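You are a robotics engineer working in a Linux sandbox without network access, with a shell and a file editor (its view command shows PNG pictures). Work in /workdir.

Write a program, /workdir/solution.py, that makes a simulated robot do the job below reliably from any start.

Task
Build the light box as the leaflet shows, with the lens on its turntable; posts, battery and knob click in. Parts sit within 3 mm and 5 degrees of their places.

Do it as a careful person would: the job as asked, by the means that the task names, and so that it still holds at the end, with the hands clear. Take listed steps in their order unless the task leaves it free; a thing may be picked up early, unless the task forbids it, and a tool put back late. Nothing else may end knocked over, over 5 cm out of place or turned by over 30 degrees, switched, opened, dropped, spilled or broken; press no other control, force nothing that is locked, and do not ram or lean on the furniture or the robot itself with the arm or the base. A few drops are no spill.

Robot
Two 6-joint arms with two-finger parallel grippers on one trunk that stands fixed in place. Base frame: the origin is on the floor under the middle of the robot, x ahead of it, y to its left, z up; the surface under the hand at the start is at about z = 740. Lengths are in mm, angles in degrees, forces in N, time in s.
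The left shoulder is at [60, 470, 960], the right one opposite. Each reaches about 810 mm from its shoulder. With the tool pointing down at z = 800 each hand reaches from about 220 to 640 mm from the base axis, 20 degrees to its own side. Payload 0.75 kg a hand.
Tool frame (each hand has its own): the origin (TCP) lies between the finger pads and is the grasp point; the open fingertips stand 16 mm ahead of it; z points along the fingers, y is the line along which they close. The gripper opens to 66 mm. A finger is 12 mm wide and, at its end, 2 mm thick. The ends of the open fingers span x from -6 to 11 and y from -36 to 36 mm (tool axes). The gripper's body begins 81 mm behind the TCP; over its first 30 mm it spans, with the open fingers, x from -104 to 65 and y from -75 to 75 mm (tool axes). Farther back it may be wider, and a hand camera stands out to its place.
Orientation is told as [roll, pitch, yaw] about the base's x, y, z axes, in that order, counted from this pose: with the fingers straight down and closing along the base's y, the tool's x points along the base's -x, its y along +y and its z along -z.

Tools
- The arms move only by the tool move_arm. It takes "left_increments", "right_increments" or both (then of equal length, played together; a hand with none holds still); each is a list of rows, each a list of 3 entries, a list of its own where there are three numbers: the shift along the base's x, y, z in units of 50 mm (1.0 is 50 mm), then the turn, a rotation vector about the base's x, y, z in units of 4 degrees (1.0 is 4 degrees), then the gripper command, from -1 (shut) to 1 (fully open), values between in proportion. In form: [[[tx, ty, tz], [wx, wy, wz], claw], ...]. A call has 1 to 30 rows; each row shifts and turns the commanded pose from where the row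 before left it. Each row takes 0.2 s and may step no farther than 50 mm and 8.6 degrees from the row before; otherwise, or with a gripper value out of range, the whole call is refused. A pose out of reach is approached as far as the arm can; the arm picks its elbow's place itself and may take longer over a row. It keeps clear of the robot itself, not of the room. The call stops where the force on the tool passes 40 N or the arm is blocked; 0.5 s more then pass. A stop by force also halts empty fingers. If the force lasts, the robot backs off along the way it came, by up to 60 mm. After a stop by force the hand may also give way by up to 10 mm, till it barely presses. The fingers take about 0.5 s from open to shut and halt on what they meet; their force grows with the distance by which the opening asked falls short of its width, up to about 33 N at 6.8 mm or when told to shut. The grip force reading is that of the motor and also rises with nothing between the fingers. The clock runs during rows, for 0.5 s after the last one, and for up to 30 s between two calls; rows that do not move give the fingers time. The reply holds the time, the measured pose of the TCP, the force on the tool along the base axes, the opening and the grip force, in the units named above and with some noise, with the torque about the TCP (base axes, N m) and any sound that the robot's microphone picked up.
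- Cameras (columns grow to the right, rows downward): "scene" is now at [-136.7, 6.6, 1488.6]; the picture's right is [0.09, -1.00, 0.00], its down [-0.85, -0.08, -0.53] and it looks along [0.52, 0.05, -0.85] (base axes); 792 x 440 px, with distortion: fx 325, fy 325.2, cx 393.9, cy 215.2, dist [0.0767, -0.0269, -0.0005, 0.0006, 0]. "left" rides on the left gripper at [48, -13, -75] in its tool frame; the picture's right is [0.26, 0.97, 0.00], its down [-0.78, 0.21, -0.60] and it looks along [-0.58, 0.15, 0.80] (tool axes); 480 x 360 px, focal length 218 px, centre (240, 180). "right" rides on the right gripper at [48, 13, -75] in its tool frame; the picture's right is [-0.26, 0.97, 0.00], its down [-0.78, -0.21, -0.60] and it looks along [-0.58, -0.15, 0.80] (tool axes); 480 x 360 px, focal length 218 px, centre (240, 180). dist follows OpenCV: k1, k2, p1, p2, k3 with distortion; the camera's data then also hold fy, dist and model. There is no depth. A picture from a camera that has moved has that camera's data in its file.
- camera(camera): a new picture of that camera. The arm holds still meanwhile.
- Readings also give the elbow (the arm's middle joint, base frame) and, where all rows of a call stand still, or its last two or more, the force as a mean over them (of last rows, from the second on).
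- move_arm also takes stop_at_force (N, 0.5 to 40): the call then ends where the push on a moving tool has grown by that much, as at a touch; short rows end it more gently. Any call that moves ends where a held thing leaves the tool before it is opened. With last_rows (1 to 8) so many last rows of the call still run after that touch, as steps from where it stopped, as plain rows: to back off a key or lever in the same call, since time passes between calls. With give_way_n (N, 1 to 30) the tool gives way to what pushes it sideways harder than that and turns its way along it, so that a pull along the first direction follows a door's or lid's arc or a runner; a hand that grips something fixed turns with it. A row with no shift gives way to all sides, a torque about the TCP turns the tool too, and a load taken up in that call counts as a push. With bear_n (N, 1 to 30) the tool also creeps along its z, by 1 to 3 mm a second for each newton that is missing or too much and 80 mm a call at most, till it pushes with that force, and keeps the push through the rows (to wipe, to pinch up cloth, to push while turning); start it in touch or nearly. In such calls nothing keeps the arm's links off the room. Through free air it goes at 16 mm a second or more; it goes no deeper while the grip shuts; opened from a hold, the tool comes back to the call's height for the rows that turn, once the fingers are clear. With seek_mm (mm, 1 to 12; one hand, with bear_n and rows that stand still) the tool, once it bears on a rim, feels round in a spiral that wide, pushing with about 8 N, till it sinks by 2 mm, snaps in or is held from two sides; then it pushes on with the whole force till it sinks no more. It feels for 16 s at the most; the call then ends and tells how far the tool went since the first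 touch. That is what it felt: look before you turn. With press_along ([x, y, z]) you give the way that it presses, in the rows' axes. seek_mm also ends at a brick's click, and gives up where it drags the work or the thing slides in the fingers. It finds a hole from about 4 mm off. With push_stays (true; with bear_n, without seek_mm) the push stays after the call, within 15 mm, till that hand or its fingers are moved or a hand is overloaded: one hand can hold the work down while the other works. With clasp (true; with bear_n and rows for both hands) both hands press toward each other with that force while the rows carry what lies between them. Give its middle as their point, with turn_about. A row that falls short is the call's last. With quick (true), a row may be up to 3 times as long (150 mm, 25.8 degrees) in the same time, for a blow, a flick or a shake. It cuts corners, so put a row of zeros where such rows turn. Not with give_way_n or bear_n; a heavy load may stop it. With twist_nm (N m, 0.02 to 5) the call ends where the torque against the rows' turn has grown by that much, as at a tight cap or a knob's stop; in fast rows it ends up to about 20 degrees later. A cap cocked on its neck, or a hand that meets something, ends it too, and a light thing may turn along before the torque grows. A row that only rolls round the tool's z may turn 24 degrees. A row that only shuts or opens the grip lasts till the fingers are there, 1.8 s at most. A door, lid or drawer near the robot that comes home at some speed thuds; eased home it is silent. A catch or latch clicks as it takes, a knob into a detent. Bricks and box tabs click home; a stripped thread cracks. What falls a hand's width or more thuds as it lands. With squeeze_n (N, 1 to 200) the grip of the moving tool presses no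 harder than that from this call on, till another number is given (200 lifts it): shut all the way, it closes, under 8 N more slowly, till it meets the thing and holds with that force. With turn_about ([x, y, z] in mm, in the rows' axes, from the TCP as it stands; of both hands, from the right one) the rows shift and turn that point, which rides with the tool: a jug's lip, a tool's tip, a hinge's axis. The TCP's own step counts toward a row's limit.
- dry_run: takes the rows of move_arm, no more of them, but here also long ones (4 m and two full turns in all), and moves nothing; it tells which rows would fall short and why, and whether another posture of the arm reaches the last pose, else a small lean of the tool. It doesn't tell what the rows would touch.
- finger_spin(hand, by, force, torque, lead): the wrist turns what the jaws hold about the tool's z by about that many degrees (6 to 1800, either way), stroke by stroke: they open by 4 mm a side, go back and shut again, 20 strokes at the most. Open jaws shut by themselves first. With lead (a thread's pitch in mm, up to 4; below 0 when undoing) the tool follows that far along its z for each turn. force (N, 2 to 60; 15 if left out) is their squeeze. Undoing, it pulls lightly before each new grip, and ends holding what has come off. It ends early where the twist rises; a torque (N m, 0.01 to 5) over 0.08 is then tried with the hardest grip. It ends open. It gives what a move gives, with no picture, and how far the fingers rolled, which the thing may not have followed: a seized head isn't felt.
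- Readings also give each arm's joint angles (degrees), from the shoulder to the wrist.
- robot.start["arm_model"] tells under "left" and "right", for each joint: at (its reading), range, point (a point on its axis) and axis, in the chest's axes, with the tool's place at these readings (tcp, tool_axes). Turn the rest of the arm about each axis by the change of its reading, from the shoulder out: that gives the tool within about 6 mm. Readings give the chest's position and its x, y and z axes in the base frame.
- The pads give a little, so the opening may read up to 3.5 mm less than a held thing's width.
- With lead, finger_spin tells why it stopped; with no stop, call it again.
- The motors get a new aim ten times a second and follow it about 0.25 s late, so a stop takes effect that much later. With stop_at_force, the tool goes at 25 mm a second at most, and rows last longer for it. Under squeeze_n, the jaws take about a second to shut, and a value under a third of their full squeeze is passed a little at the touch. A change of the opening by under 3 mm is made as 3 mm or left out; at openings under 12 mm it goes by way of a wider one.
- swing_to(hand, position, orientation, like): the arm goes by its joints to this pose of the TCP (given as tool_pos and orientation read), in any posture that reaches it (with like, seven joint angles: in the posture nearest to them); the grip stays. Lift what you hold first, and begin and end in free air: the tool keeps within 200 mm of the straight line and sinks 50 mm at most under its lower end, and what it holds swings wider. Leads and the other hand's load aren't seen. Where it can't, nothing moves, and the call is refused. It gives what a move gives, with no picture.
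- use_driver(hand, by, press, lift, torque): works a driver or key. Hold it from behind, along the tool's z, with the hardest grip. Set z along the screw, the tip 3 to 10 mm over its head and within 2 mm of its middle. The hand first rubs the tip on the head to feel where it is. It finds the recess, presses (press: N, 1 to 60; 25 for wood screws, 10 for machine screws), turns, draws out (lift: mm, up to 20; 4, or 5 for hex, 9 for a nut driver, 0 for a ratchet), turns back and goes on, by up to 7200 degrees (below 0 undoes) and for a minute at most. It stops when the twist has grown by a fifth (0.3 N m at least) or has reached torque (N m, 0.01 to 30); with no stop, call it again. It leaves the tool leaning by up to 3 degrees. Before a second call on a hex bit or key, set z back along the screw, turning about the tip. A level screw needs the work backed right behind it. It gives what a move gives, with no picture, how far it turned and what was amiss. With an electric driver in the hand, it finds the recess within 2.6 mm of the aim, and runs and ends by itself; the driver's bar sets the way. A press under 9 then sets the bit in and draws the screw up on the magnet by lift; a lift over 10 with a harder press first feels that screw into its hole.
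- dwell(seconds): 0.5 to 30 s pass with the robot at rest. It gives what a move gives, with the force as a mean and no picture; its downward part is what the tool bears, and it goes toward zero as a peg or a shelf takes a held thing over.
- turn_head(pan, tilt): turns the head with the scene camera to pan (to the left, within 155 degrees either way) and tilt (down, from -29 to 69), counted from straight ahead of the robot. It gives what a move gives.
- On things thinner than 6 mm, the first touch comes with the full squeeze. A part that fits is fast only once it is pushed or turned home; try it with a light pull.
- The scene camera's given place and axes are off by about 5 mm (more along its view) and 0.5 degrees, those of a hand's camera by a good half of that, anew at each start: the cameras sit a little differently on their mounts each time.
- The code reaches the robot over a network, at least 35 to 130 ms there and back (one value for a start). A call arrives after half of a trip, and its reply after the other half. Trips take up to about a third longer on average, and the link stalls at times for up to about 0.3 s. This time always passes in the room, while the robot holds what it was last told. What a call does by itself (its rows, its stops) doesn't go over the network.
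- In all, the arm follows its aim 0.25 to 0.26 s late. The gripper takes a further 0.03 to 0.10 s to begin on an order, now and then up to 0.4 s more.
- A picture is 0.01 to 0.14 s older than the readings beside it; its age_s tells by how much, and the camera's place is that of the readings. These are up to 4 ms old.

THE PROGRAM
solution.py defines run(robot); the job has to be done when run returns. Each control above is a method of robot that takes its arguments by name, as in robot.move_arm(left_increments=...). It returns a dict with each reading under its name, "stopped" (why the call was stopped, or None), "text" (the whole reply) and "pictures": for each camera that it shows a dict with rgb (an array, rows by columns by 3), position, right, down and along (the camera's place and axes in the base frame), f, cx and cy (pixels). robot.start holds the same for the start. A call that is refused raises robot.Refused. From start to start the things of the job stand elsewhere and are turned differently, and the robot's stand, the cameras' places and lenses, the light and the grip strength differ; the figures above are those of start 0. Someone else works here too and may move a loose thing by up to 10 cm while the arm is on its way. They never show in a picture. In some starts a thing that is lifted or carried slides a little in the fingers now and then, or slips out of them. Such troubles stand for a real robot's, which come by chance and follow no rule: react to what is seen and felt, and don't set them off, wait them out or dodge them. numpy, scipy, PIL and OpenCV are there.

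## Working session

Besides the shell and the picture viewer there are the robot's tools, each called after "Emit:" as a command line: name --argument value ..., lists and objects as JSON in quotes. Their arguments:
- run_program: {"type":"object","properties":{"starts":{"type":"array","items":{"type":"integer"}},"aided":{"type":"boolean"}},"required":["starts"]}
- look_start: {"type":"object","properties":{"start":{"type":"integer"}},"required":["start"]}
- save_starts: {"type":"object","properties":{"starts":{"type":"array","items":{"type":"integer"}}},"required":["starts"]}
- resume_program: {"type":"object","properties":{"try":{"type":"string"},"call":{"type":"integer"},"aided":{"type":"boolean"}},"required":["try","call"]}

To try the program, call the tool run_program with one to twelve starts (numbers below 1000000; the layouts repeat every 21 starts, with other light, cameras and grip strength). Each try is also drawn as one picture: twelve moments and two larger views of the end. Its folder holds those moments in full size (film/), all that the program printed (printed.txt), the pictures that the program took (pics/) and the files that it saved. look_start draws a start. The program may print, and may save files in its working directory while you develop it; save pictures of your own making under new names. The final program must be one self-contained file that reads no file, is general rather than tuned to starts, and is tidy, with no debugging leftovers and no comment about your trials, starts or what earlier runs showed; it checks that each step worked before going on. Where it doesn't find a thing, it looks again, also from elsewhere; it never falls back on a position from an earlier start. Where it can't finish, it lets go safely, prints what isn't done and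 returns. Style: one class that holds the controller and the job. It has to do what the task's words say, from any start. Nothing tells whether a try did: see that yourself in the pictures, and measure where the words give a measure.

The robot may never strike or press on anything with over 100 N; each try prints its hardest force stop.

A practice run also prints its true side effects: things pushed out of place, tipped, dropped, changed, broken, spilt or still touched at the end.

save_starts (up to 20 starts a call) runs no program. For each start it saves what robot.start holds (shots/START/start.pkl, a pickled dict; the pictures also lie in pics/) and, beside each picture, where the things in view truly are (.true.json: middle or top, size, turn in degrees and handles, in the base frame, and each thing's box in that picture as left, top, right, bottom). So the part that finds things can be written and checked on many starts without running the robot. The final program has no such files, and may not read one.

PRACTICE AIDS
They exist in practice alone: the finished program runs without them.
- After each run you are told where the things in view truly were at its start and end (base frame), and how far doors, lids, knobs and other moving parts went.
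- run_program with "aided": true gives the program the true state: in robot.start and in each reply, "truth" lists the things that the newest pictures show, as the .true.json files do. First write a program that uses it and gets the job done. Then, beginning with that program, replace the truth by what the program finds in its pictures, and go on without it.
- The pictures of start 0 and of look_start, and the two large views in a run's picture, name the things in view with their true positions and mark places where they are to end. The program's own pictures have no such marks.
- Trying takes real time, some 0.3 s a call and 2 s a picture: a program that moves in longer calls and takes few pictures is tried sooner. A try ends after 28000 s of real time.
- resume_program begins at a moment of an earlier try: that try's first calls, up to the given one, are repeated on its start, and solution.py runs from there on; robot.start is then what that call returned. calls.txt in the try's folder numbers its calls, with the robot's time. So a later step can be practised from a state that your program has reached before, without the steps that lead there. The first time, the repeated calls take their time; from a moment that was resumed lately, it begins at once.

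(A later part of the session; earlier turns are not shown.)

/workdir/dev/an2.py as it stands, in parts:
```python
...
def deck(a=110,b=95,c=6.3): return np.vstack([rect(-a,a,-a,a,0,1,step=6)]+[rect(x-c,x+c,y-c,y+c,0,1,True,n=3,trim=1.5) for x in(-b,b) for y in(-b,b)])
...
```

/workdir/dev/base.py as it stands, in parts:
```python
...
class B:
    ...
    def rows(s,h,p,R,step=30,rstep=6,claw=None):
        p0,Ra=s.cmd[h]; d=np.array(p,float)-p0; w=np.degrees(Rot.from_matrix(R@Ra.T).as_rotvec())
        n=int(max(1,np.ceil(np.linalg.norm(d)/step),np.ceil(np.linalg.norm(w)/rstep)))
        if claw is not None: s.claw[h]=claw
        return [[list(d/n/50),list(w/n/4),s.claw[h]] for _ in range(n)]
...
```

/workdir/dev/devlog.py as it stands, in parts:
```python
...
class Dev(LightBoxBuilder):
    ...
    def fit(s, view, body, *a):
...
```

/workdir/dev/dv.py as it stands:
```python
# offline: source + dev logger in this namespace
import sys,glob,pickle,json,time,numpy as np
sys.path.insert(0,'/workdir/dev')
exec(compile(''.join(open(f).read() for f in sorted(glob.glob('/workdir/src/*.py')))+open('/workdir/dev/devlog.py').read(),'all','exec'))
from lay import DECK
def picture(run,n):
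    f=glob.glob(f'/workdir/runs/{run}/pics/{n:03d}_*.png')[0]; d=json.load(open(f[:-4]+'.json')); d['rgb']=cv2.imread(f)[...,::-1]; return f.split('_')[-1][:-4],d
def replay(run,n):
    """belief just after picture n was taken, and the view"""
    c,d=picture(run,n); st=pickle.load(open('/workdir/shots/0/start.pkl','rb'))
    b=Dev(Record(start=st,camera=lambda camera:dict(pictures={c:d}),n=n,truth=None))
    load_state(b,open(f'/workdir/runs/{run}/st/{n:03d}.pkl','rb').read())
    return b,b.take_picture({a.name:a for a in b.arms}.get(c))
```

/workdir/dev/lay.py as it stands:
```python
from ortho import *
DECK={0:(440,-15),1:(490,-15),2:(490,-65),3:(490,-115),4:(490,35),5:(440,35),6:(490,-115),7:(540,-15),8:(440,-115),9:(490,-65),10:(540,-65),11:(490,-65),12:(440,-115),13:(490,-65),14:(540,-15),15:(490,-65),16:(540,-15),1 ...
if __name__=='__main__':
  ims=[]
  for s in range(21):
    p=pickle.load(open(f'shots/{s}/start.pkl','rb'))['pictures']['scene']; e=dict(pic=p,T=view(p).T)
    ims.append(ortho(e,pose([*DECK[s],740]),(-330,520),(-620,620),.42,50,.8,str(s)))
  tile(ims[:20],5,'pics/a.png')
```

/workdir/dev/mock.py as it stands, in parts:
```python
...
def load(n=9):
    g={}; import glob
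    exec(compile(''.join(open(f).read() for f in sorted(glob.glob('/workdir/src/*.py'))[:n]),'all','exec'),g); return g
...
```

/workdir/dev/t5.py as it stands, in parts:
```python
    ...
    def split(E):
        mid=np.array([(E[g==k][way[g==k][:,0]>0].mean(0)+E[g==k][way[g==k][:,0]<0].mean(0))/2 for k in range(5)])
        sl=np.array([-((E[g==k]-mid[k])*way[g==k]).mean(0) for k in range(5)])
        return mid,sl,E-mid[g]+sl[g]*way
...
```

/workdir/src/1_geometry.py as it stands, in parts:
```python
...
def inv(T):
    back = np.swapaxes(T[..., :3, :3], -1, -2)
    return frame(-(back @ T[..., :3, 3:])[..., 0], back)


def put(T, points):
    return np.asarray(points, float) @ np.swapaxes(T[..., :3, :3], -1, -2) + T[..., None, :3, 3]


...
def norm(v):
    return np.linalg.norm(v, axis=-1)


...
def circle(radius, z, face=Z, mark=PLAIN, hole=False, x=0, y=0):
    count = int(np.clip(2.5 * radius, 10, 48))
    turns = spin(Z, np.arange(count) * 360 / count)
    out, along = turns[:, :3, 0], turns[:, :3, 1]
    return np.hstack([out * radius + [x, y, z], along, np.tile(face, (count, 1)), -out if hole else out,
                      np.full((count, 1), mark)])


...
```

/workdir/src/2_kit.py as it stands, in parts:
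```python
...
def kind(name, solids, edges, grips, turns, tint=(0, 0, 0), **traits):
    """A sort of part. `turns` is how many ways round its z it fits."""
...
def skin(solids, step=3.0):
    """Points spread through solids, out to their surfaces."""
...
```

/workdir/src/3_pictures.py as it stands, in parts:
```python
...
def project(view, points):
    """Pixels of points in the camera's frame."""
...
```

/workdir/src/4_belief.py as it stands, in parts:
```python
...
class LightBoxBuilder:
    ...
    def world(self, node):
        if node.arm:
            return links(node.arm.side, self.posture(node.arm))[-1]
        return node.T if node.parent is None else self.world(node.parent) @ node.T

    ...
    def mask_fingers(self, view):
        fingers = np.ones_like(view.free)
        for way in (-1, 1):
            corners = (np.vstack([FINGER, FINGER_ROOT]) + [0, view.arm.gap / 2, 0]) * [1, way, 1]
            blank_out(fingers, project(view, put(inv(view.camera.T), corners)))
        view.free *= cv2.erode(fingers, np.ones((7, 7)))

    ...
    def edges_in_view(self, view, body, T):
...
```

```bash
cd /workdir; grep -v " slide " runs/012_start0/out.txt | cut -c1-330 | head -120
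```

```text
  33    73  travel right [56 35 74 32 42 -52] err [0.5 -0.1 -0.2]
  33    73  hover foot [0.23 -0.08 13.75] rot [-0.01 0.14 -0.07] F [5 7 -2] lead [-0.14 -0.99 0.47 0.20 -0.26 -0.10]
  34    73  fit right deck n20 met1.00 chi0 [0.0 0.1 -0.0 0.0 0.0 0.0] sd[1.10 0.51 0.96 0.20 0.20 0.15] 
  34    73  fit right post n66 met0.82 chi0 [-0.0 -0.1 0.0 0.1 -0.0 0.0] sd[0.31 1.53 0.27 1.10 0.18 0.63] err[-2.1 0.6 1.3] tilt1
  34    73  > watch right
  35    77   travel left [28 13 102 33 73 -52] err [1.3 0.3 -1.4]
  36    77   fit left deck n145 met0.92 chi3 [1.6 0.2 1.3 -0.1 -0.2 0.3] sd[0.25 0.51 0.44 0.10 0.15 0.12] 
  36    77   fit left post n149 met0.70 chi5 [-1.4 -1.2 0.4 0.4 -0.4 0.1] sd[0.21 0.62 0.41 0.46 0.12 0.55] err[-3.5 -0.6 3.4] tilt2
  36    77  > watch right
  37    84   travel left [85 23 116 -66 52 130] err [-1.8 -2.1 0.1]
  38    84   fit left deck n152 met0.93 chi4 [-0.3 0.9 -0.6 0.1 -0.2 0.1] sd[0.43 0.21 0.20 0.08 0.09 0.13] 
  38    84   fit left post n109 met0.79 chi1 [0.3 1.7 0.3 1.1 -0.0 -0.0] sd[0.62 0.17 0.35 0.12 0.19 0.56] err[-3.1 -0.6 3.3] tilt2
  38    84  watched foot [-0.05 0.70 17.79] rot [1.80 -0.30 -0.10] F [3 3 -2] lead [-0.12 -0.57 0.19 0.25 -0.11 -0.15]
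  38    84  --- plain (0, 0)
  40    87  23 foot [-0.64 -0.25 6.83] rot [-0.16 0.03 -0.18] F [0 -0 1] lead [-0.18 1.01 0.47 0.30 -0.26 -0.25]
  41    88  19 foot [-0.39 -0.35 1.94] rot [-0.25 0.13 -0.21] F [-1 0 1] lead [-0.19 0.90 0.58 0.41 -0.33 -0.44]
  42    89  14 foot [0.35 0.26 -1.66] rot [0.02 -0.06 0.19] F [0 0 3] lead [-0.11 0.95 0.62 0.15 -0.40 0.11]
  43    90  12 foot [0.54 0.68 -3.46] rot [0.12 -0.07 0.20] F [-0 1 1] lead [-0.09 0.94 0.64 0.03 -0.35 0.23]
  44    91  10 foot [0.70 0.46 -5.36] rot [0.02 -0.06 0.20] F [-0 2 2] lead [-0.08 0.90 0.79 0.19 -0.51 0.07]
  45    91  fit left deck n137 met0.96 chi1 [0.3 0.1 0.1 -0.0 -0.0 0.0] sd[0.38 0.26 0.16 0.07 0.06 0.15] 
  45    91  fit left post n111 met0.81 chi1 [0.7 -0.4 -0.8 0.0 -0.1 -0.0] sd[0.51 0.18 0.27 0.12 0.27 0.59] err[-2.7 -0.6 2.5] tilt0
  45    91  seen foot [0.83 0.12 -5.97] rot [0.07 -0.12 0.19] F [-0 2 2] lead [-0.08 0.90 0.79 0.19 -0.51 0.07]
  46    93  --- plain (1.2, 0)
  48    95  23 foot [0.68 -0.69 5.67] rot [0.01 0.28 0.14] F [-1 -1 1] lead [-0.09 0.97 0.44 0.06 -0.30 0.04]
  49    96  19 foot [1.15 -1.23 1.30] rot [-0.44 -0.14 0.29] F [-1 -2 -0] lead [0.09 0.88 0.60 0.10 -0.44 -0.17]
  50    98  14 foot [2.10 2.04 -0.67] rot [0.36 -0.24 -0.18] F [0 0 2] lead [-0.22 1.10 0.42 0.13 0.21 -0.12]
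  51    99  12 foot [2.06 2.02 -1.17] rot [0.48 -0.10 -0.36] F [0 0 5] lead [-0.15 1.26 0.37 -0.00 0.14 -0.24]
  52   100  10 foot [2.41 2.78 -1.16] rot [0.68 -0.13 -0.45] F [1 -1 5] lead [-0.14 1.42 0.41 -0.07 0.16 -0.30]
  53   100  fit left deck n134 met0.96 chi0 [-0.1 0.0 0.0 0.0 -0.0 0.0] sd[0.34 0.27 0.14 0.06 0.05 0.15] 
  53   100  fit left post n116 met0.78 chi1 [0.4 -1.0 -0.1 -0.5 -0.1 -0.1] sd[0.52 0.17 0.26 0.11 0.32 0.61] err[-3.0 -0.3 2.1] tilt0
  53   100  seen foot [2.93 1.72 -1.24] rot [0.16 -0.21 -0.51] F [1 -1 5] lead [-0.14 1.42 0.41 -0.07 0.16 -0.30]
  54   102  --- plain (0, 1.2)
  56   104  23 foot [0.38 1.04 7.90] rot [-0.00 0.13 -0.11] F [0 1 1] lead [0.16 1.00 0.52 0.21 -0.33 -0.15]
  57   105  19 foot [0.67 1.51 3.32] rot [0.07 -0.11 -0.07] F [1 -0 2] lead [0.14 1.02 0.46 0.23 -0.18 -0.12]
  58   106  14 foot [0.58 1.70 -1.26] rot [0.15 -0.28 0.03] F [0 -0 3] lead [0.08 1.17 0.26 0.22 0.06 0.05]
  59   107  12 foot [0.73 2.15 -1.55] rot [0.26 -0.21 -0.11] F [1 -2 5] lead [0.11 1.27 0.36 0.22 -0.04 -0.15]
  60   108  10 foot [1.12 3.47 -1.45] rot [0.57 -0.18 -0.24] F [1 0 6] lead [0.15 1.39 0.44 -0.02 0.00 -0.13]
  61   108  fit left deck n134 met0.96 chi0 [0.1 0.0 0.0 -0.0 -0.0 0.0] sd[0.32 0.28 0.12 0.05 0.05 0.14] 
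  61   108  fit left post n119 met0.71 chi0 [0.1 -1.5 -0.0 -0.7 -0.0 -0.1] sd[0.57 0.17 0.26 0.11 0.36 0.63] err[-1.7 -0.8 1.9] tilt1
  61   108  seen foot [1.13 1.73 -1.47] rot [-0.13 -0.21 -0.30] F [1 0 6] lead [0.15 1.39 0.44 -0.02 0.00 -0.13]
  62   110  --- plain (-2, 0)
  64   112  23 foot [-2.98 -0.52 4.98] rot [0.03 0.25 -0.04] F [0 0 1] lead [-0.12 0.98 0.37 0.07 -0.21 -0.00]
  65   114  19 foot [-2.22 -0.32 2.20] rot [0.03 0.17 -0.29] F [1 -0 1] lead [0.16 1.01 0.34 0.13 -0.14 -0.19]
  66   115  14 foot [-1.82 1.34 0.19] rot [0.40 0.05 0.16] F [-0 -0 5] lead [0.26 1.12 0.51 -0.38 -0.33 0.47]
  67   116  12 foot [-1.65 2.22 0.19] rot [0.61 0.10 0.13] F [-0 -1 6] lead [0.30 1.23 0.63 -0.54 -0.44 0.49]
  68   117  10 foot [-1.56 3.12 -0.08] rot [0.73 0.15 -0.40] F [-2 -4 8] lead [0.21 1.39 0.64 -0.28 -0.23 -0.28]
  69   117  fit left deck n126 met0.98 chi0 [-0.0 0.2 0.0 -0.0 -0.0 0.0] sd[0.31 0.27 0.12 0.05 0.04 0.14] 
  69   117  fit left post n114 met0.80 chi0 [0.2 -1.9 0.4 -1.1 -0.1 -0.0] sd[0.55 0.16 0.25 0.11 0.39 0.65] err[-1.7 -0.3 2.6] tilt1
  69   117  seen foot [-1.22 0.75 0.26] rot [-0.37 0.06 -0.44] F [-2 -4 8] lead [0.21 1.39 0.64 -0.28 -0.23 -0.28]
  70   119  --- plain (0, -2)
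  72   121  23 foot [-0.12 -4.10 5.22] rot [-0.60 -0.06 -0.07] F [-1 -2 1] lead [-0.17 0.96 0.50 0.46 -0.32 -0.33]
  73   122  19 foot [0.03 -1.77 2.50] rot [0.12 0.09 0.24] F [1 1 1] lead [-0.07 0.92 0.50 -0.06 -0.33 0.25]
  74   123  14 foot [1.11 -1.03 -0.27] rot [0.30 -0.10 -0.07] F [0 1 2] lead [0.22 1.11 0.47 -0.05 -0.13 0.12]
  75   124  12 foot [2.06 -0.33 -1.77] rot [0.48 -0.27 0.11] F [1 2 4] lead [0.28 1.09 0.54 -0.26 -0.09 0.56]
  76   126  10 foot [2.45 -0.02 -2.26] rot [0.57 -0.36 0.05] F [0 0 4] lead [0.27 1.23 0.54 -0.19 -0.07 0.45]
  77   126  fit left deck n140 met0.94 chi0 [-0.1 -0.2 0.0 0.0 -0.0 0.0] sd[0.29 0.25 0.11 0.05 0.04 0.14] 
  77   126  fit left post n103 met0.84 chi0 [0.1 -0.3 -0.1 -0.1 -0.0 -0.0] sd[0.61 0.17 0.27 0.11 0.42 0.67] err[-1.6 -0.7 2.0] tilt1
  77   126  seen foot [2.68 -0.10 -2.36] rot [0.52 -0.41 0.01] F [0 0 4] lead [0.27 1.23 0.54 -0.19 -0.07 0.45]
  78   127  --- seek (2.5, 0)
  80   130  23 foot [1.32 0.40 6.47] rot [0.12 0.41 -0.12] F [-0 -1 1] lead [0.16 0.97 0.47 0.06 -0.29 -0.08]
  81   131  19 foot [2.58 0.13 3.00] rot [-0.05 -0.11 -0.14] F [1 1 2] lead [0.08 1.02 0.44 0.36 -0.15 -0.29]
  82   131  fit left deck n135 met0.96 chi0 [0.1 -0.1 0.0 0.0 -0.0 -0.0] sd[0.28 0.25 0.10 0.04 0.04 0.14] 
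  82   131  fit left post n105 met0.89 chi0 [0.0 -0.3 -0.4 -0.0 -0.1 -0.0] sd[0.59 0.16 0.26 0.11 0.43 0.69] err[-2.2 -0.8 1.9] tilt1
  82   131  seen foot [2.54 -0.12 2.58] rot [-0.09 -0.17 -0.15] F [1 1 2] lead [0.08 1.02 0.44 0.36 -0.15 -0.29]
  83   150  t: 149.5 | 
  83   150  sought foot [2.59 1.35 -15.94] rot [0.55 -0.09 -0.75] F [-3 -4 5] lead [0.11 -0.19 -1.46 -2.40 2.99 2.49]
  84   151  still foot [2.80 1.55 -15.84] rot [0.55 -0.09 -0.75] F [-2 -4 4] lead [0.01 -0.05 0.10 0.04 -0.05 -0.05]
  85   151  fit left deck n126 met0.99 chi0 [-0.3 0.2 0.0 0.0 -0.0 0.1] sd[0.28 0.26 0.10 0.04 0.04 0.14] 
  85   151  fit left post n120 met0.66 chi0 [-0.1 -0.9 0.9 -0.5 0.1 0.0] sd[0.63 0.21 0.34 0.14 0.45 0.71] err[-1.9 -0.4 1.4] tilt1
  85   151  seen foot [3.04 0.35 -14.95] rot [0.02 -0.03 -0.77] F [-2 -4 4] lead [0.01 -0.05 0.10 0.04 -0.05 -0.05]
  86   153  up foot [0.94 -6.47 -0.35] rot [-1.58 0.42 0.92] F [0 1 -3] lead [-0.10 -1.43 -0.46 -0.13 0.10 0.37]
  86   153  --- seek (0, -2.5)
  88   155  23 foot [-1.44 -5.30 3.25] rot [-0.57 0.28 0.06] F [-1 -2 2] lead [0.14 0.93 0.42 -0.12 -0.33 0.04]
  89   156  19 foot [-1.01 -2.04 2.75] rot [0.03 0.20 0.07] F [0 0 1] lead [0.14 0.93 0.53 0.08 -0.35 -0.06]
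  90   156  fit left deck n139 met0.89 chi0 [0.2 -0.2 0.0 0.0 -0.0 -0.0] sd[0.27 0.26 0.09 0.04 0.03 0.14] 
  90   156  fit left post n118 met0.78 chi2 [0.3 5.5 0.5 3.0 -0.2 -0.1] sd[0.61 0.17 0.26 0.11 0.45 0.72] err[-1.5 -1.0 2.4] tilt3
  90   156  seen foot [-0.89 4.45 3.22] rot [3.04 0.05 0.03] F [0 0 1] lead [0.14 0.93 0.53 0.08 -0.35 -0.06]
  91   174  t: 174.1 | 
  91   174  sought foot [0.15 9.97 -0.50] rot [4.35 -0.83 -0.37] F [4 6 7] lead [-0.20 1.00 -1.02 -1.80 2.51 1.96]
  92   176  still foot [0.07 9.78 -0.49] rot [4.35 -0.84 -0.47] F [4 4 7] lead [-0.02 0.07 -0.12 0.02 0.11 -0.08]
  93   176  fit left deck n130 met0.94 chi0 [-0.4 0.4 0.0 0.0 -0.0 0.0] sd[0.27 0.30 0.09 0.04 0.03 0.14] 
  93   176  fit left post n117 met0.76 chi2 [0.1 -4.2 1.0 -2.3 -0.1 -0.0] sd[0.57 0.17 0.26 0.11 0.44 0.73] err[-1.8 -1.1 1.4] tilt2
  93   176  seen foot [0.65 4.51 0.11] rot [2.06 -0.90 -0.51] F [4 4 7] lead [-0.02 0.07 -0.12 0.02 0.11 -0.08]
  94   177  up foot [-8.32 -11.16 4.07] rot [-1.74 0.96 0.33] F [0 0 -4] lead [-0.22 -1.07 -0.82 -0.04 0.13 -0.03]
  94   177  --- seek (-1.5, 1.5)
  96   179  23 foot [-3.44 -0.94 2.63] rot [-0.52 0.22 0.02] F [0 1 1] lead [-0.17 0.94 0.37 0.26 -0.25 -0.15]
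  97   181  19 foot [-2.32 1.82 1.33] rot [0.07 0.14 -0.06] F [0 0 2] lead [-0.15 0.94 0.35 -0.00 -0.12 0.03]
  98   181  fit left deck n126 met1.00 chi0 [0.1 -0.1 0.0 0.0 -0.0 0.0] sd[0.27 0.27 0.09 0.04 0.03 0.14] 
  98   181  fit left post n113 met0.82 chi1 [0.0 2.7 0.5 1.4 -0.0 -0.1] sd[0.60 0.17 0.27 0.11 0.46 0.74] err[-2.2 -0.8 2.1] tilt2
  98   181  seen foot [-2.29 4.93 1.78] rot [1.42 0.10 -0.15] F [0 0 2] lead [-0.15 0.94 0.35 -0.00 -0.12 0.03]
  99   198  t: 198.0 | 
  99   198  sought foot [-1.44 6.90 -0.30] rot [2.33 -0.05 -0.91] F [-2 -3 6] lead [-0.14 1.20 -0.98 -1.41 1.75 1.02]
 100   200  still foot [-1.26 7.10 -0.29] rot [2.42 -0.14 -0.87] F [-1 -3 5] lead [-0.00 0.04 -0.11 -0.13 0.14 0.21]
 101   200  fit left deck n132 met0.97 chi0 [-0.0 0.0 -0.0 0.0 -0.0 0.0] sd[0.27 0.27 0.09 0.04 0.03 0.14] 
 101   200  fit left post n115 met0.77 chi0 [0.1 -2.3 0.5 -1.2 -0.1 -0.0] sd[0.58 0.17 0.27 0.12 0.46 0.75] err[-1.6 -1.0 1.4] tilt1
 101   200  seen foot [-1.12 4.45 0.07] rot [1.22 -0.20 -0.91] F [-1 -3 5] lead [-0.00 0.04 -0.11 -0.13 0.14 0.21]
 102   201  up foot [-3.73 -4.89 7.45] rot [-1.35 0.48 0.63] F [-1 -1 -2] lead [-0.11 -1.18 -0.48 -0.05 -0.02 0.14]
 104   203  23 foot [-2.06 -1.87 -0.14] rot [-0.60 0.70 -0.08] F [-0 0 4] lead [-0.13 0.77 0.52 0.17 -0.34 -0.15]
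 105   204  19 foot [-0.77 -0.72 -0.12] rot [-0.18 0.01 -0.15] F [5 7 -2] lead [0.07 -1.06 0.26 0.24 -0.01 -0.15]
 106   206  14 foot [-0.14 1.41 -0.13] rot [0.54 0.15 -0.24] F [-2 -2 7] lead [-0.06 1.25 0.13 -0.56 0.10 0.30]
 107   207  12 foot [-0.14 1.51 -0.13] rot [0.54 0.14 -0.24] F [-3 -3 7] lead [-0.06 1.39 0.29 -0.36 -0.14 0.03]
 108   208  10 foot [0.30 2.05 -0.21] rot [0.64 0.13 -0.44] F [-1 -3 9] lead [-0.07 1.53 0.38 -0.22 -0.15 -0.31]
 109   209  6 foot [1.17 3.91 -0.10] rot [0.93 0.00 -0.60] F [-0 -1 11] lead [-0.11 1.75 0.69 -0.05 -0.24 -0.70]
 110   210  3 foot [1.49 5.22 -0.37] rot [1.25 0.03 -0.83] F [-0 -1 12] lead [-0.10 1.96 0.71 -0.20 -0.17 -0.85]
 110   210  > press right
 110   210   push [-0 -0 -10] at [-93.5 99.9 15.6] F [-0 -1 12]
 111   212   push [-0 -0 -20] at [-93.2 100.8 15.5] F [-1 0 15]
 112   213   push [-0 -0 -30] at [-92.6 101.3 15.3] F [0 -0 24]
 113   214   push [-0 -0 -38] at [-92.8 100.6 15.2] F [-3 -6 31]
 114   215  press False
 114   215  pressed foot [4.77 3.67 -2.70] rot [1.99 1.80 -2.72] F [-1 -4 36] lead [0.61 5.99 2.67 -2.28 1.34 -0.42]
 114   215  t: 215.0
left_tool_pos: [231.1, 66.8, 851.1]
left_orientation: [-7.7, -47.7, -2.7]
left_contact_force: [0.1, -0.1, -0.6]
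left_torque: [-0.03, -0.01, 0.02]
left_finger_gap: 66.0
left_grip_force: 0.0
le
 115   215  fit left deck n132 met0.95 chi0 [-0.0 0.2 -0.0 0.0 -0.0 0.1] sd[0.27 0.27 0.08 0.04 0.03 0.14] 
```

```bash
cd /workdir; cat > dev/crop.py <<'E'
"""crop.py out run half zoom cols point(deck frame 'x,y,z') n n n ... : zoomed crops about a deck point, with held/last part edges"""
from dv import *
out,run,half,zoom,cols,pt=sys.argv[1:7]; half=int(half); zoom=int(zoom); cols=int(cols); ims=[]
for n in sys.argv[7:]:
    b,v=replay(run,int(n)); back=inv(b.world(v.camera))
    if pt=='load': 
        p=next(a.load for a in b.arms if a.load); P=put(b.world(p),[p.kind.foot])
    else: P=put(b.deck.T,[eval(pt)])
    c=project(v,put(back,P))[0]; raw=picture(run,int(n))[1]['rgb']
    im=cv2.getRectSubPix(np.ascontiguousarray(raw[...,::-1]),(2*half,2*half),tuple(map(float,c))); im=cv2.resize(im,None,fx=zoom,fy=zoom,interpolation=cv2.INTER_CUBIC)
    if v.arm: im=np.ascontiguousarray(im[::-1,::-1])
    cv2.putText(im,n,(3,14),0,.5,(0,0,255),1); ims.append(im)
while len(ims)%cols: ims.append(ims[0]*0)
cv2.imwrite(out,np.vstack([np.hstack(ims[i:i+cols]) for i in range(0,len(ims),cols)]))
E
cd dev; python3 crop.py /tmp/a.png 012_start0 30 5 4 '(-95,95,8)' 36 38 45 53 61 69 77 82 85 90 93 115
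```

```text
Traceback (most recent call last):
  File "/workdir/dev/crop.py", line 5, in <module>
    b,v=replay(run,int(n)); back=inv(b.world(v.camera))
        ~~~~~~^^^^^^^^^^^^
  File "/workdir/dev/dv.py", line 10, in replay
    c,d=picture(run,n); st=pickle.load(open('/workdir/shots/0/start.pkl','rb'))
        ~~~~~~~^^^^^^^
  File "/workdir/dev/dv.py", line 7, in picture
    f=glob.glob(f'/workdir/runs/{run}/pics/{n:03d}_*.png')[0]; d=json.load(open(f[:-4]+'.json')); d['rgb']=cv2.imread(f)[...,::-1]; return f.split('_')[-1][:-4],d
      ~~~~~~~~~~~~~~~~~~~~~~~~~~~~~~~~~~~~~~~~~~~~~~~~~~~~^^^
IndexError: list index out of range
```

```bash
cd /workdir; ls runs/012_start0/pics | head -8; ls runs/012_start0/st | head -5; head -40 runs/012_start0/calls.txt | tail -10
```

```text
043_right.json
043_right.png
046_right.json
046_right.png
048_left.json
048_left.png
051_left.json
051_left.png
034.pkl
036.pkl
038.pkl
045.pkl
053.pkl
31 71.9 s move_arm
32 71.9 s camera
33 73.1 s move_arm
34 73.1 s camera
35 77.0 s move_arm
36 77.1 s camera
37 84.2 s move_arm
38 84.2 s camera
39 85.4 s move_arm
40 86.6 s move_arm
```

```bash
cd /workdir; ls runs/012_start0/pics/*.png | xargs -n1 basename | tr '\n' ' '; ls runs/012_start0/st | tr '\n' ' '; cat runs/012_start0/pics/046_right.json | head -c 600
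```

```text
043_right.png 046_right.png 048_left.png 051_left.png 059_left.png 068_left.png 078_left.png 087_left.png 096_left.png 102_left.png 106_left.png 111_left.png 115_left.png 120_left.png 124_left.png 139_left.png 034.pkl 036.pkl 038.pkl 045.pkl 053.pkl 061.pkl 069.pkl 077.pkl 082.pkl 085.pkl 090.pkl 093.pkl 098.pkl 101.pkl 115.pkl end_115.pkl hover_038.pkl {"position": [327.6, -9.1, 944.9], "right": [-0.9333, 0.271, 0.2355], "down": [0.2949, 0.204, 0.9335], "along": [0.2049, 0.9407, -0.2704], "f": 217.8, "cx": 240.0, "cy": 180.0, "age_s": 0.028}
```

```bash
cd /workdir; python3 - <<'E'
p='dev/dv.py'; s=open(p).read()
s=s.replace("""    f=glob.glob(f'/workdir/runs/{run}/pics/{n:03d}_*.png')[0];""","""    ns=sorted(int(f.split('/')[-1][:-4]) for f in glob.glob(f'/workdir/runs/{run}/st/[0-9]*.pkl')); fs=sorted(glob.glob(f'/workdir/runs/{run}/pics/*.png'),key=lambda f:int(f.split('/')[-1].split('_')[0]))
    f=fs[ns.index(n)-len(ns)];""")
open(p,'w').write(s)
E
cd dev; python3 crop.py /tmp/a.png 012_start0 30 5 4 '(-95,95,8)' 36 38 45 53 61 69 77 82 85 90 93 115
```

```text
(no output)
```

View /tmp/a.png

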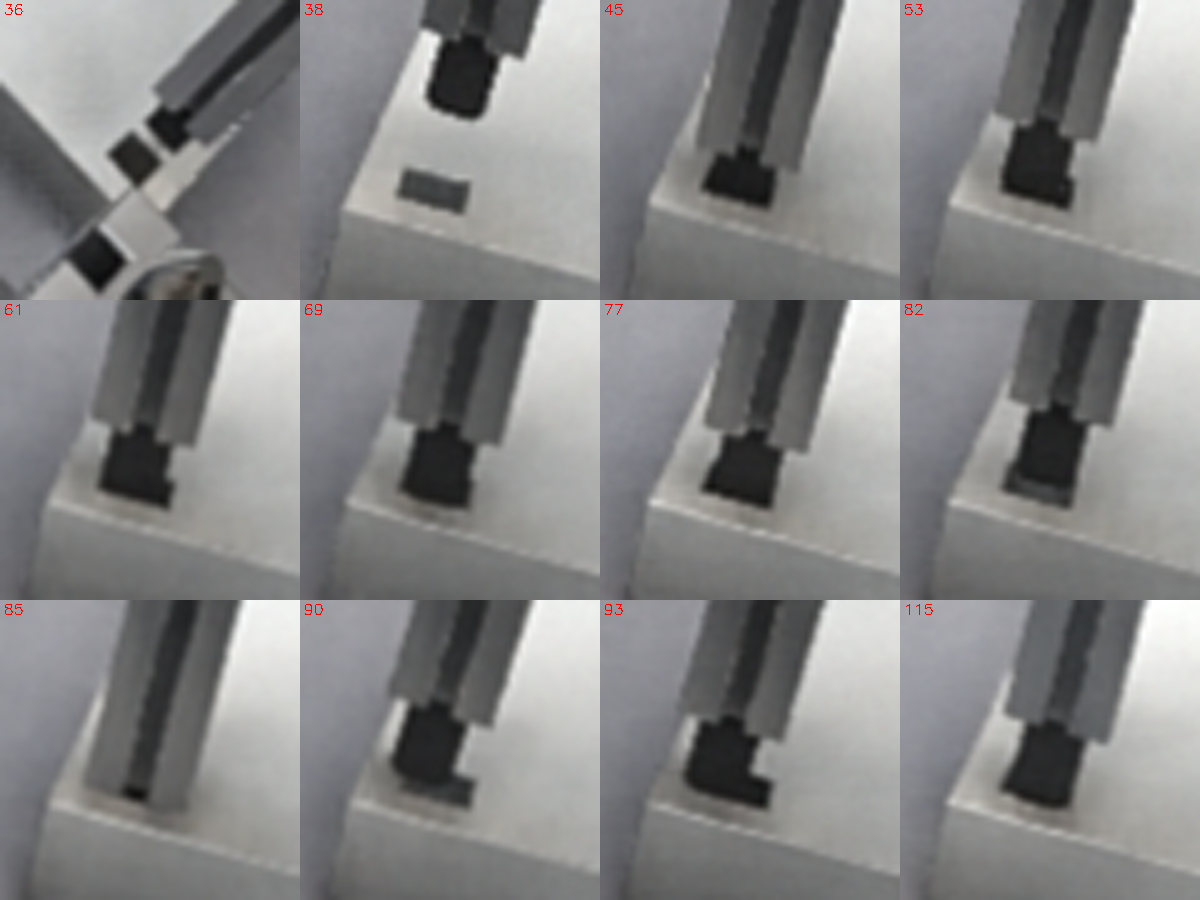

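```bash
cd /workdir; grep -E "fit .* (turntable|lens)|detect (turn|lens)|TROUBLE" runs/008_start0/out.txt | cut -c1-190 | awk '{$2="";print}' | head -50
```

```text
5  detect lens 0.49 [-114.0 -365.0 3.0] yaw0
5  detect turntable 0.66 [-126.0 -230.0 -2.0] yaw0
22  detect turntable 0.65 [-121.5 -230.0 -2.0] yaw0
22  fit right turntable n87 met0.63 chi5 [-1.6 -1.0 -1.6 0.2 -0.0 -0.0] sd[0.44 0.17 0.38 0.31 0.28 0.19] err[-1.6 -4.2 5.1] tilt0
24  fit right turntable n70 met0.71 chi2 [-0.5 0.3 -0.6 -0.1 -0.1 -0.1] sd[0.18 0.16 0.27 0.28 0.26 0.16] err[-2.3 -3.8 5.0] tilt0
30  fit right turntable n39 met0.87 chi0 [0.5 0.4 0.0 -0.3 0.5 0.0] sd[0.32 0.25 0.33 0.49 0.41 0.64] err[-1.6 -4.1 4.6] tilt0
32  fit right turntable n40 met0.82 chi1 [0.5 0.5 -0.7 0.5 -0.1 0.0] sd[0.30 0.26 0.33 0.45 0.41 0.67] err[-1.7 -1.6 3.2] tilt0
34  fit left turntable n76 met0.64 chi2 [-0.3 -0.5 1.5 -0.2 0.3 0.0] sd[0.46 0.45 0.38 0.64 0.63 0.69] err[-1.4 -2.2 5.2] tilt0
40  fit left turntable n77 met0.64 chi0 [-0.0 -0.1 0.0 -0.0 -0.0 0.0] sd[0.42 0.41 0.35 0.55 0.55 0.69] err[-2.0 -2.2 5.4] tilt0
49  fit left turntable n81 met0.62 chi2 [0.3 0.3 -1.0 0.8 -0.8 -0.0] sd[0.46 0.79 0.44 0.50 0.52 0.70] err[0.1 -4.7 3.7] tilt1
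55  fit left turntable n81 met0.43 REJECT chi1 [-0.1 0.1 -0.2 0.3 -0.3 -0.0] sd[0.41 0.75 0.43 0.42 0.44 0.70] err[-0.6 -4.0 4.1] tilt0
65  fit left turntable n65 met0.55 chi1 [0.1 0.3 -0.7 -0.4 0.4 0.0] sd[0.99 0.72 0.31 0.40 0.36 0.71] err[0.0 -3.4 4.5] tilt0
69  fit left turntable n92 met0.46 chi2 [0.3 0.3 0.1 0.1 -0.0 -0.0] sd[0.88 0.57 0.28 0.34 0.28 0.70] err[-0.4 -3.1 3.8] tilt0
76  fit left turntable n79 met0.65 chi2 [0.5 0.4 0.9 -0.3 0.4 -0.0] sd[0.72 0.42 0.29 0.52 0.46 0.71] err[0.7 -1.6 4.8] tilt0
82  fit left turntable n76 met0.72 chi1 [0.2 0.1 0.0 -0.0 0.1 -0.0] sd[0.65 0.33 0.27 0.44 0.39 0.71] err[0.7 -2.4 5.4] tilt1
89  ## TROUBLE the turntable does not go in
91  fit right turntable n52 met0.85 chi1 [-0.7 -0.8 -1.2 0.5 -0.4 0.0] sd[0.22 0.20 0.27 0.37 0.34 0.72] err[-0.9 -2.4 4.1] tilt0
93  fit left turntable n85 met0.60 chi3 [0.3 0.5 1.3 -0.8 0.8 -0.0] sd[0.69 0.45 0.23 0.41 0.35 0.74] err[0.8 -1.8 5.1] tilt0
99  fit left turntable n85 met0.65 chi1 [0.2 0.2 -0.1 -0.1 0.2 -0.0] sd[0.64 0.35 0.22 0.33 0.27 0.73] err[1.2 -2.0 4.8] tilt1
109  fit left turntable n82 met0.54 chi4 [-0.1 -0.1 0.8 1.4 -1.3 0.0] sd[0.49 0.69 0.41 0.44 0.45 0.74] err[0.3 -2.1 5.4] tilt2
115  fit left turntable n82 met0.44 REJECT chi1 [-0.0 -0.2 0.1 0.2 -0.3 0.0] sd[0.43 0.67 0.42 0.39 0.39 0.74] err[-0.2 -2.1 5.7] tilt1
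125  fit left turntable n77 met0.64 chi1 [0.4 0.3 -0.3 0.5 -0.5 -0.0] sd[0.56 0.49 0.28 0.50 0.54 0.75] err[0.6 -1.6 5.5] tilt0
131  fit left turntable n83 met0.75 chi0 [0.1 -0.0 -0.0 0.1 -0.1 -0.0] sd[0.49 0.41 0.25 0.41 0.45 0.75] err[0.5 -1.6 5.8] tilt2
144  fit left turntable n96 met0.67 chi2 [0.6 -0.2 -1.7 0.6 0.7 -0.1] sd[1.06 0.69 0.49 0.55 0.53 1.48] err[0.6 -2.0 4.2] tilt0
145  fit right turntable n70 met0.84 chi7 [-2.1 0.8 0.3 -0.4 0.5 0.1] sd[0.19 0.18 0.22 0.43 0.40 1.46] err[-1.2 -1.3 4.7] tilt0
147  detect lens 0.54 [-109.5 -375.5 3.0] yaw0
147  fit right lens n66 met0.64 chi20 [-7.9 12.4 -8.5 3.5 -3.0 -0.1] sd[0.87 1.01 0.80 0.67 0.82 0.21] err[4.6 -8.9 -8.1] tilt0
150  fit right lens n64 met0.41 REJECT chi3 [-0.2 2.4 0.5 0.2 0.6 -0.0] sd[0.33 0.33 0.86 0.55 0.54 0.21] err[4.6 -8.9 -8.1] tilt0
150  ## TROUBLE the lens is not where it was
152  detect lens 0.43 [-108.8 -374.2 3.0] yaw0
152  fit right lens n66 met0.92 chi26 [-14.9 14.4 -2.8 -0.5 -0.7 -0.1] sd[0.54 0.52 0.41 0.45 0.49 0.22] err[-1.0 -3.9 -2.9] tilt0
154  fit right lens n61 met0.87 chi3 [-1.2 0.7 -0.6 0.3 0.1 0.0] sd[0.34 0.34 0.34 0.35 0.38 0.22] err[-1.4 -2.9 -3.1] tilt0
162  fit right lens n45 met0.84 chi0 [0.2 -0.2 1.3 -0.1 -0.2 0.0] sd[0.34 0.35 0.25 0.35 0.41 0.64] err[-1.6 -3.3 -2.4] tilt1
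164  fit right lens n42 met0.86 chi1 [-1.2 1.1 0.8 1.1 1.3 -0.0] sd[0.28 0.32 0.24 0.33 0.31 0.67] err[-1.0 -2.0 -1.8] tilt2
166  fit left lens n41 met0.85 chi2 [0.2 -0.3 -1.4 -0.5 -0.3 -0.0] sd[0.42 0.44 0.39 0.52 0.49 0.68] err[-0.8 -2.5 -3.4] tilt2
172  fit left lens n43 met0.93 chi0 [-0.0 -0.0 -0.1 -0.1 -0.0 0.0] sd[0.39 0.41 0.31 0.40 0.39 0.68] err[-0.2 -2.0 -2.9] tilt1
182  fit left lens n63 met0.94 chi23 [5.3 -4.0 -2.0 -0.1 1.3 -0.0] sd[0.81 0.99 0.52 0.51 0.46 1.48] err[-2.5 -1.8 -2.2] tilt0
183  fit right lens n66 met0.82 chi2 [-0.2 -0.4 -0.1 0.3 0.0 0.0] sd[0.29 0.29 0.22 0.36 0.36 1.47] err[-1.9 -1.9 -2.3] tilt0
183  ## TROUBLE the lens is not home
185  fit right lens n66 met0.95 chi1 [0.2 0.0 -0.1 0.1 -0.1 0.1] sd[0.24 0.27 0.21 0.31 0.31 1.43] err[-1.8 -1.8 -2.3] tilt0
192  ## TROUBLE the fingers met something on their way to the lens
```

```bash
cd /workdir; cat > dev/crop2.py <<'E'
"""crop2.py out run zoom cols name:n ... : gamma-brightened crops about a part with its believed edges"""
from dv import *
out,run,size,cols=sys.argv[1:5]; size=int(size); cols=int(cols); ims=[]
for a in sys.argv[5:]:
    name,n=a.split(':')[:2]; r=a.split(':')[2] if a.count(':')>1 else run
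    b,v=replay(r,int(n)); v.dots=[]
    if v.arm: b.mask_fingers(v)
    ps=[p for p in b.parts if p.name.startswith(name)]; eye=b.world(v.camera)
    p=min(ps,key=lambda p:norm(put(b.world(p),[p.kind.middle])[0]-put(eye,[[0,0,120]])[0]))
    k=getattr(sys.modules['dv'],'KINDS'); p.edges=p.kind.edges
    b.fit(v,b.deck); b.fit(v,p,0)
    T=inv(b.world(v.camera))@b.world(p); e=b.edges_in_view(v,p,T); px=project(v,put(T,skin(p.solids[:1],10))); c=(px.min(0)+px.max(0))/2; half=int(np.ptp(px,axis=0).max()*.62)+3; c=c.round()
    raw=picture(r,int(n))[1]['rgb']
    im=cv2.getRectSubPix(np.ascontiguousarray(raw[...,::-1]),(2*half+1,2*half+1),tuple(map(float,c))); z=size/(2*half+1); im=cv2.resize((255*(im/255)**.55).astype(np.uint8),(size,size),interpolation=cv2.INTER_CUBIC)
    for q in project(v,put(T,e[:,:3])): cv2.circle(im,tuple(((q-c+half+.5)*z-.5).round().astype(int).tolist()),1,(0,255,0),-1)
    if v.arm: im=np.ascontiguousarray(im[::-1,::-1])
    cv2.putText(im,n,(3,14),0,.5,(0,0,255),1); ims.append(im)
while len(ims)%cols: ims.append(ims[0]*0)
cv2.imwrite(out,np.vstack([np.hstack(ims[i:i+cols]) for i in range(0,len(ims),cols)]))
E
cd dev; python3 crop2.py /tmp/a.png 008_start0 330 4 turn:22 turn:24 turn:34 turn:55 turn:69 turn:144 turn:145 lens:152 lens:154 lens:166 lens:182 lens:183 | tail -3
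```

```text
fit left lens n63 met0.94 chi23 [5.2 -4.0 -2.0 -0.1 1.3 -0.0] sd[0.81 0.99 0.52 0.51 0.46 1.48] 
fit right deck n111 met0.94 chi1 [0.2 0.2 -0.2 0.0 0.0 0.0] sd[0.17 0.15 0.13 0.09 0.09 0.06] 
fit right lens n66 met0.82 chi2 [-0.2 -0.4 -0.1 0.3 0.0 0.0] sd[0.29 0.29 0.21 0.36 0.36 1.47] 
```

View /tmp/a.png

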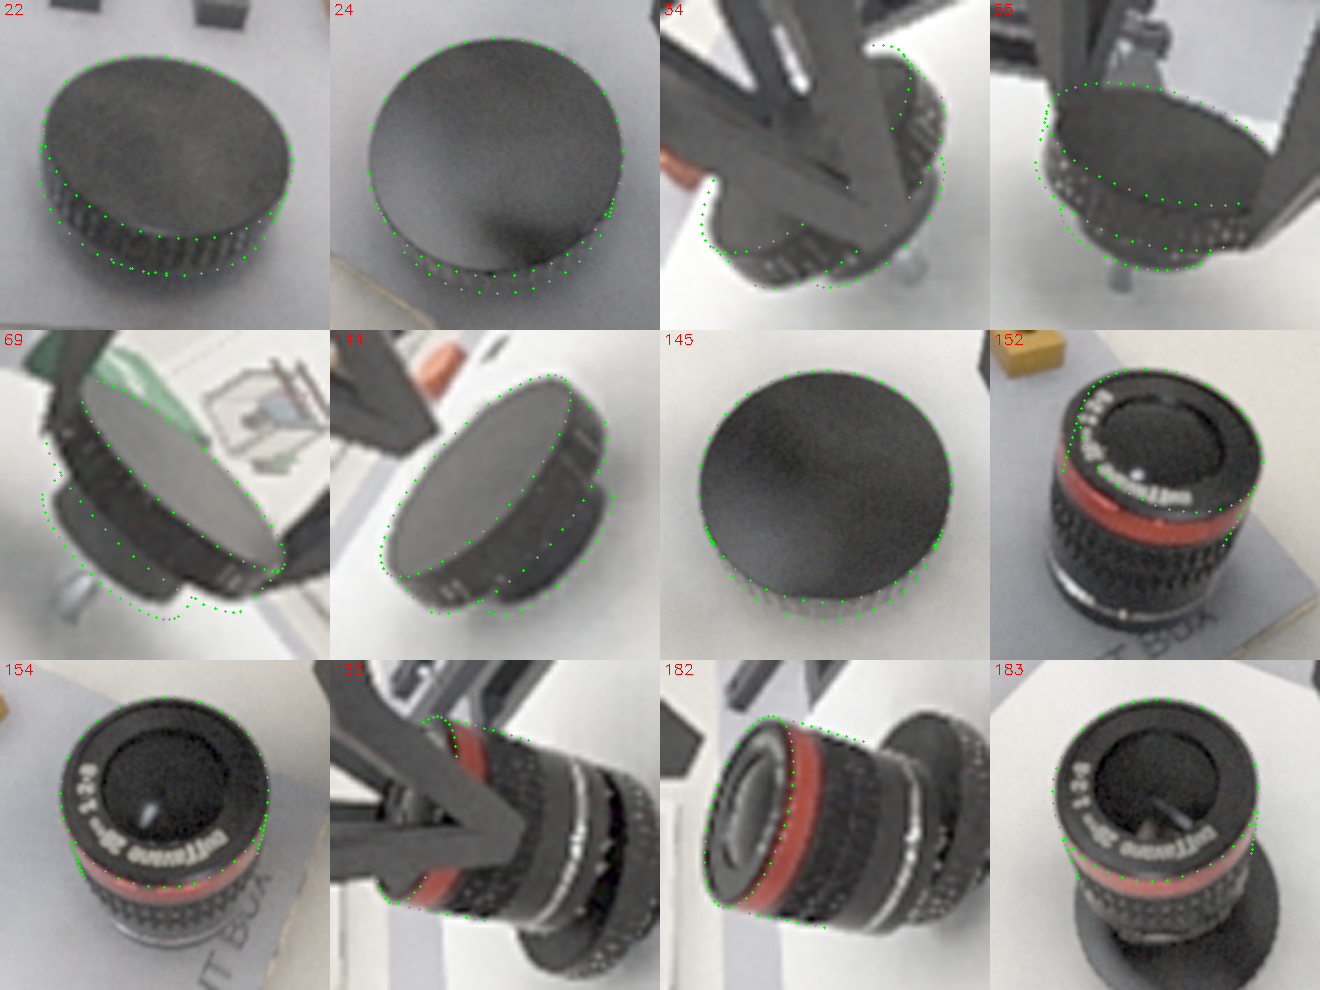

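```bash
cd /workdir; ls runs; cat > dev/find.py <<'E'
# find.py name : best pictures of a thing in old runs of start 0 / 21 by projecting its true place
import sys,glob,json,numpy as np,cv2
P=np.array(eval(sys.argv[1]),float); rows=[]
for f in glob.glob('/workdir/runs/*_start0/pics/*.json')+glob.glob('/workdir/runs/*_start21/pics/*.json'):
    if 'true' in f or 'scene' in f: continue
    d=json.load(open(f)); v=P-d['position']; c=np.array([v@d['right'],v@d['down'],v@d['along']])
    if c[2]<40: continue
    u=c[:2]/c[2]*d['f']+[240,180]
    if 40<u[0]<440 and 25<u[1]<(150 if abs(u[0]-240)>40 else 200): rows.append((c[2],f,u))
rows.sort(key=lambda r:r[0]); ims=[]; last=-9
for z,f,u in rows:
    if z-last<3: continue
    last=z; h=int(float(sys.argv[2])*218/z); im=cv2.getRectSubPix(cv2.imread(f[:-5]+'.png'),(2*h,2*h),tuple(map(float,u)))
    im=np.ascontiguousarray(cv2.resize(im,(300,300),interpolation=cv2.INTER_CUBIC)[::-1,::-1]); cv2.putText(im,f.split('/')[3][:3]+f.split('/')[-1][:4]+' %d'%z,(3,14),0,.5,(0,0,255),1); ims.append(im)
    if len(ims)==4: break
cv2.imwrite(sys.argv[3],np.hstack(ims))
E
python3 dev/find.py '(602,124,761)' 65 /tmp/b.png; python3 dev/find.py '(592,-127,757)' 40 /tmp/c.png; python3 -c "
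import cv2,numpy as np
a,b=cv2.imread('/tmp/b.png'),cv2.imread('/tmp/c.png'); w=min(a.shape[1],b.shape[1]); cv2.imwrite('/tmp/a.png',np.vstack([a[:,:w],b[:,:w]]))"
```

```text
002_start1
004_start0
005_start0
005_start2
005_start8
006_start0
006_start21
007_start0
008_start0
009_start0
009_start7
010_start0
010_start3
010_start7
011_start0
012_start0
```

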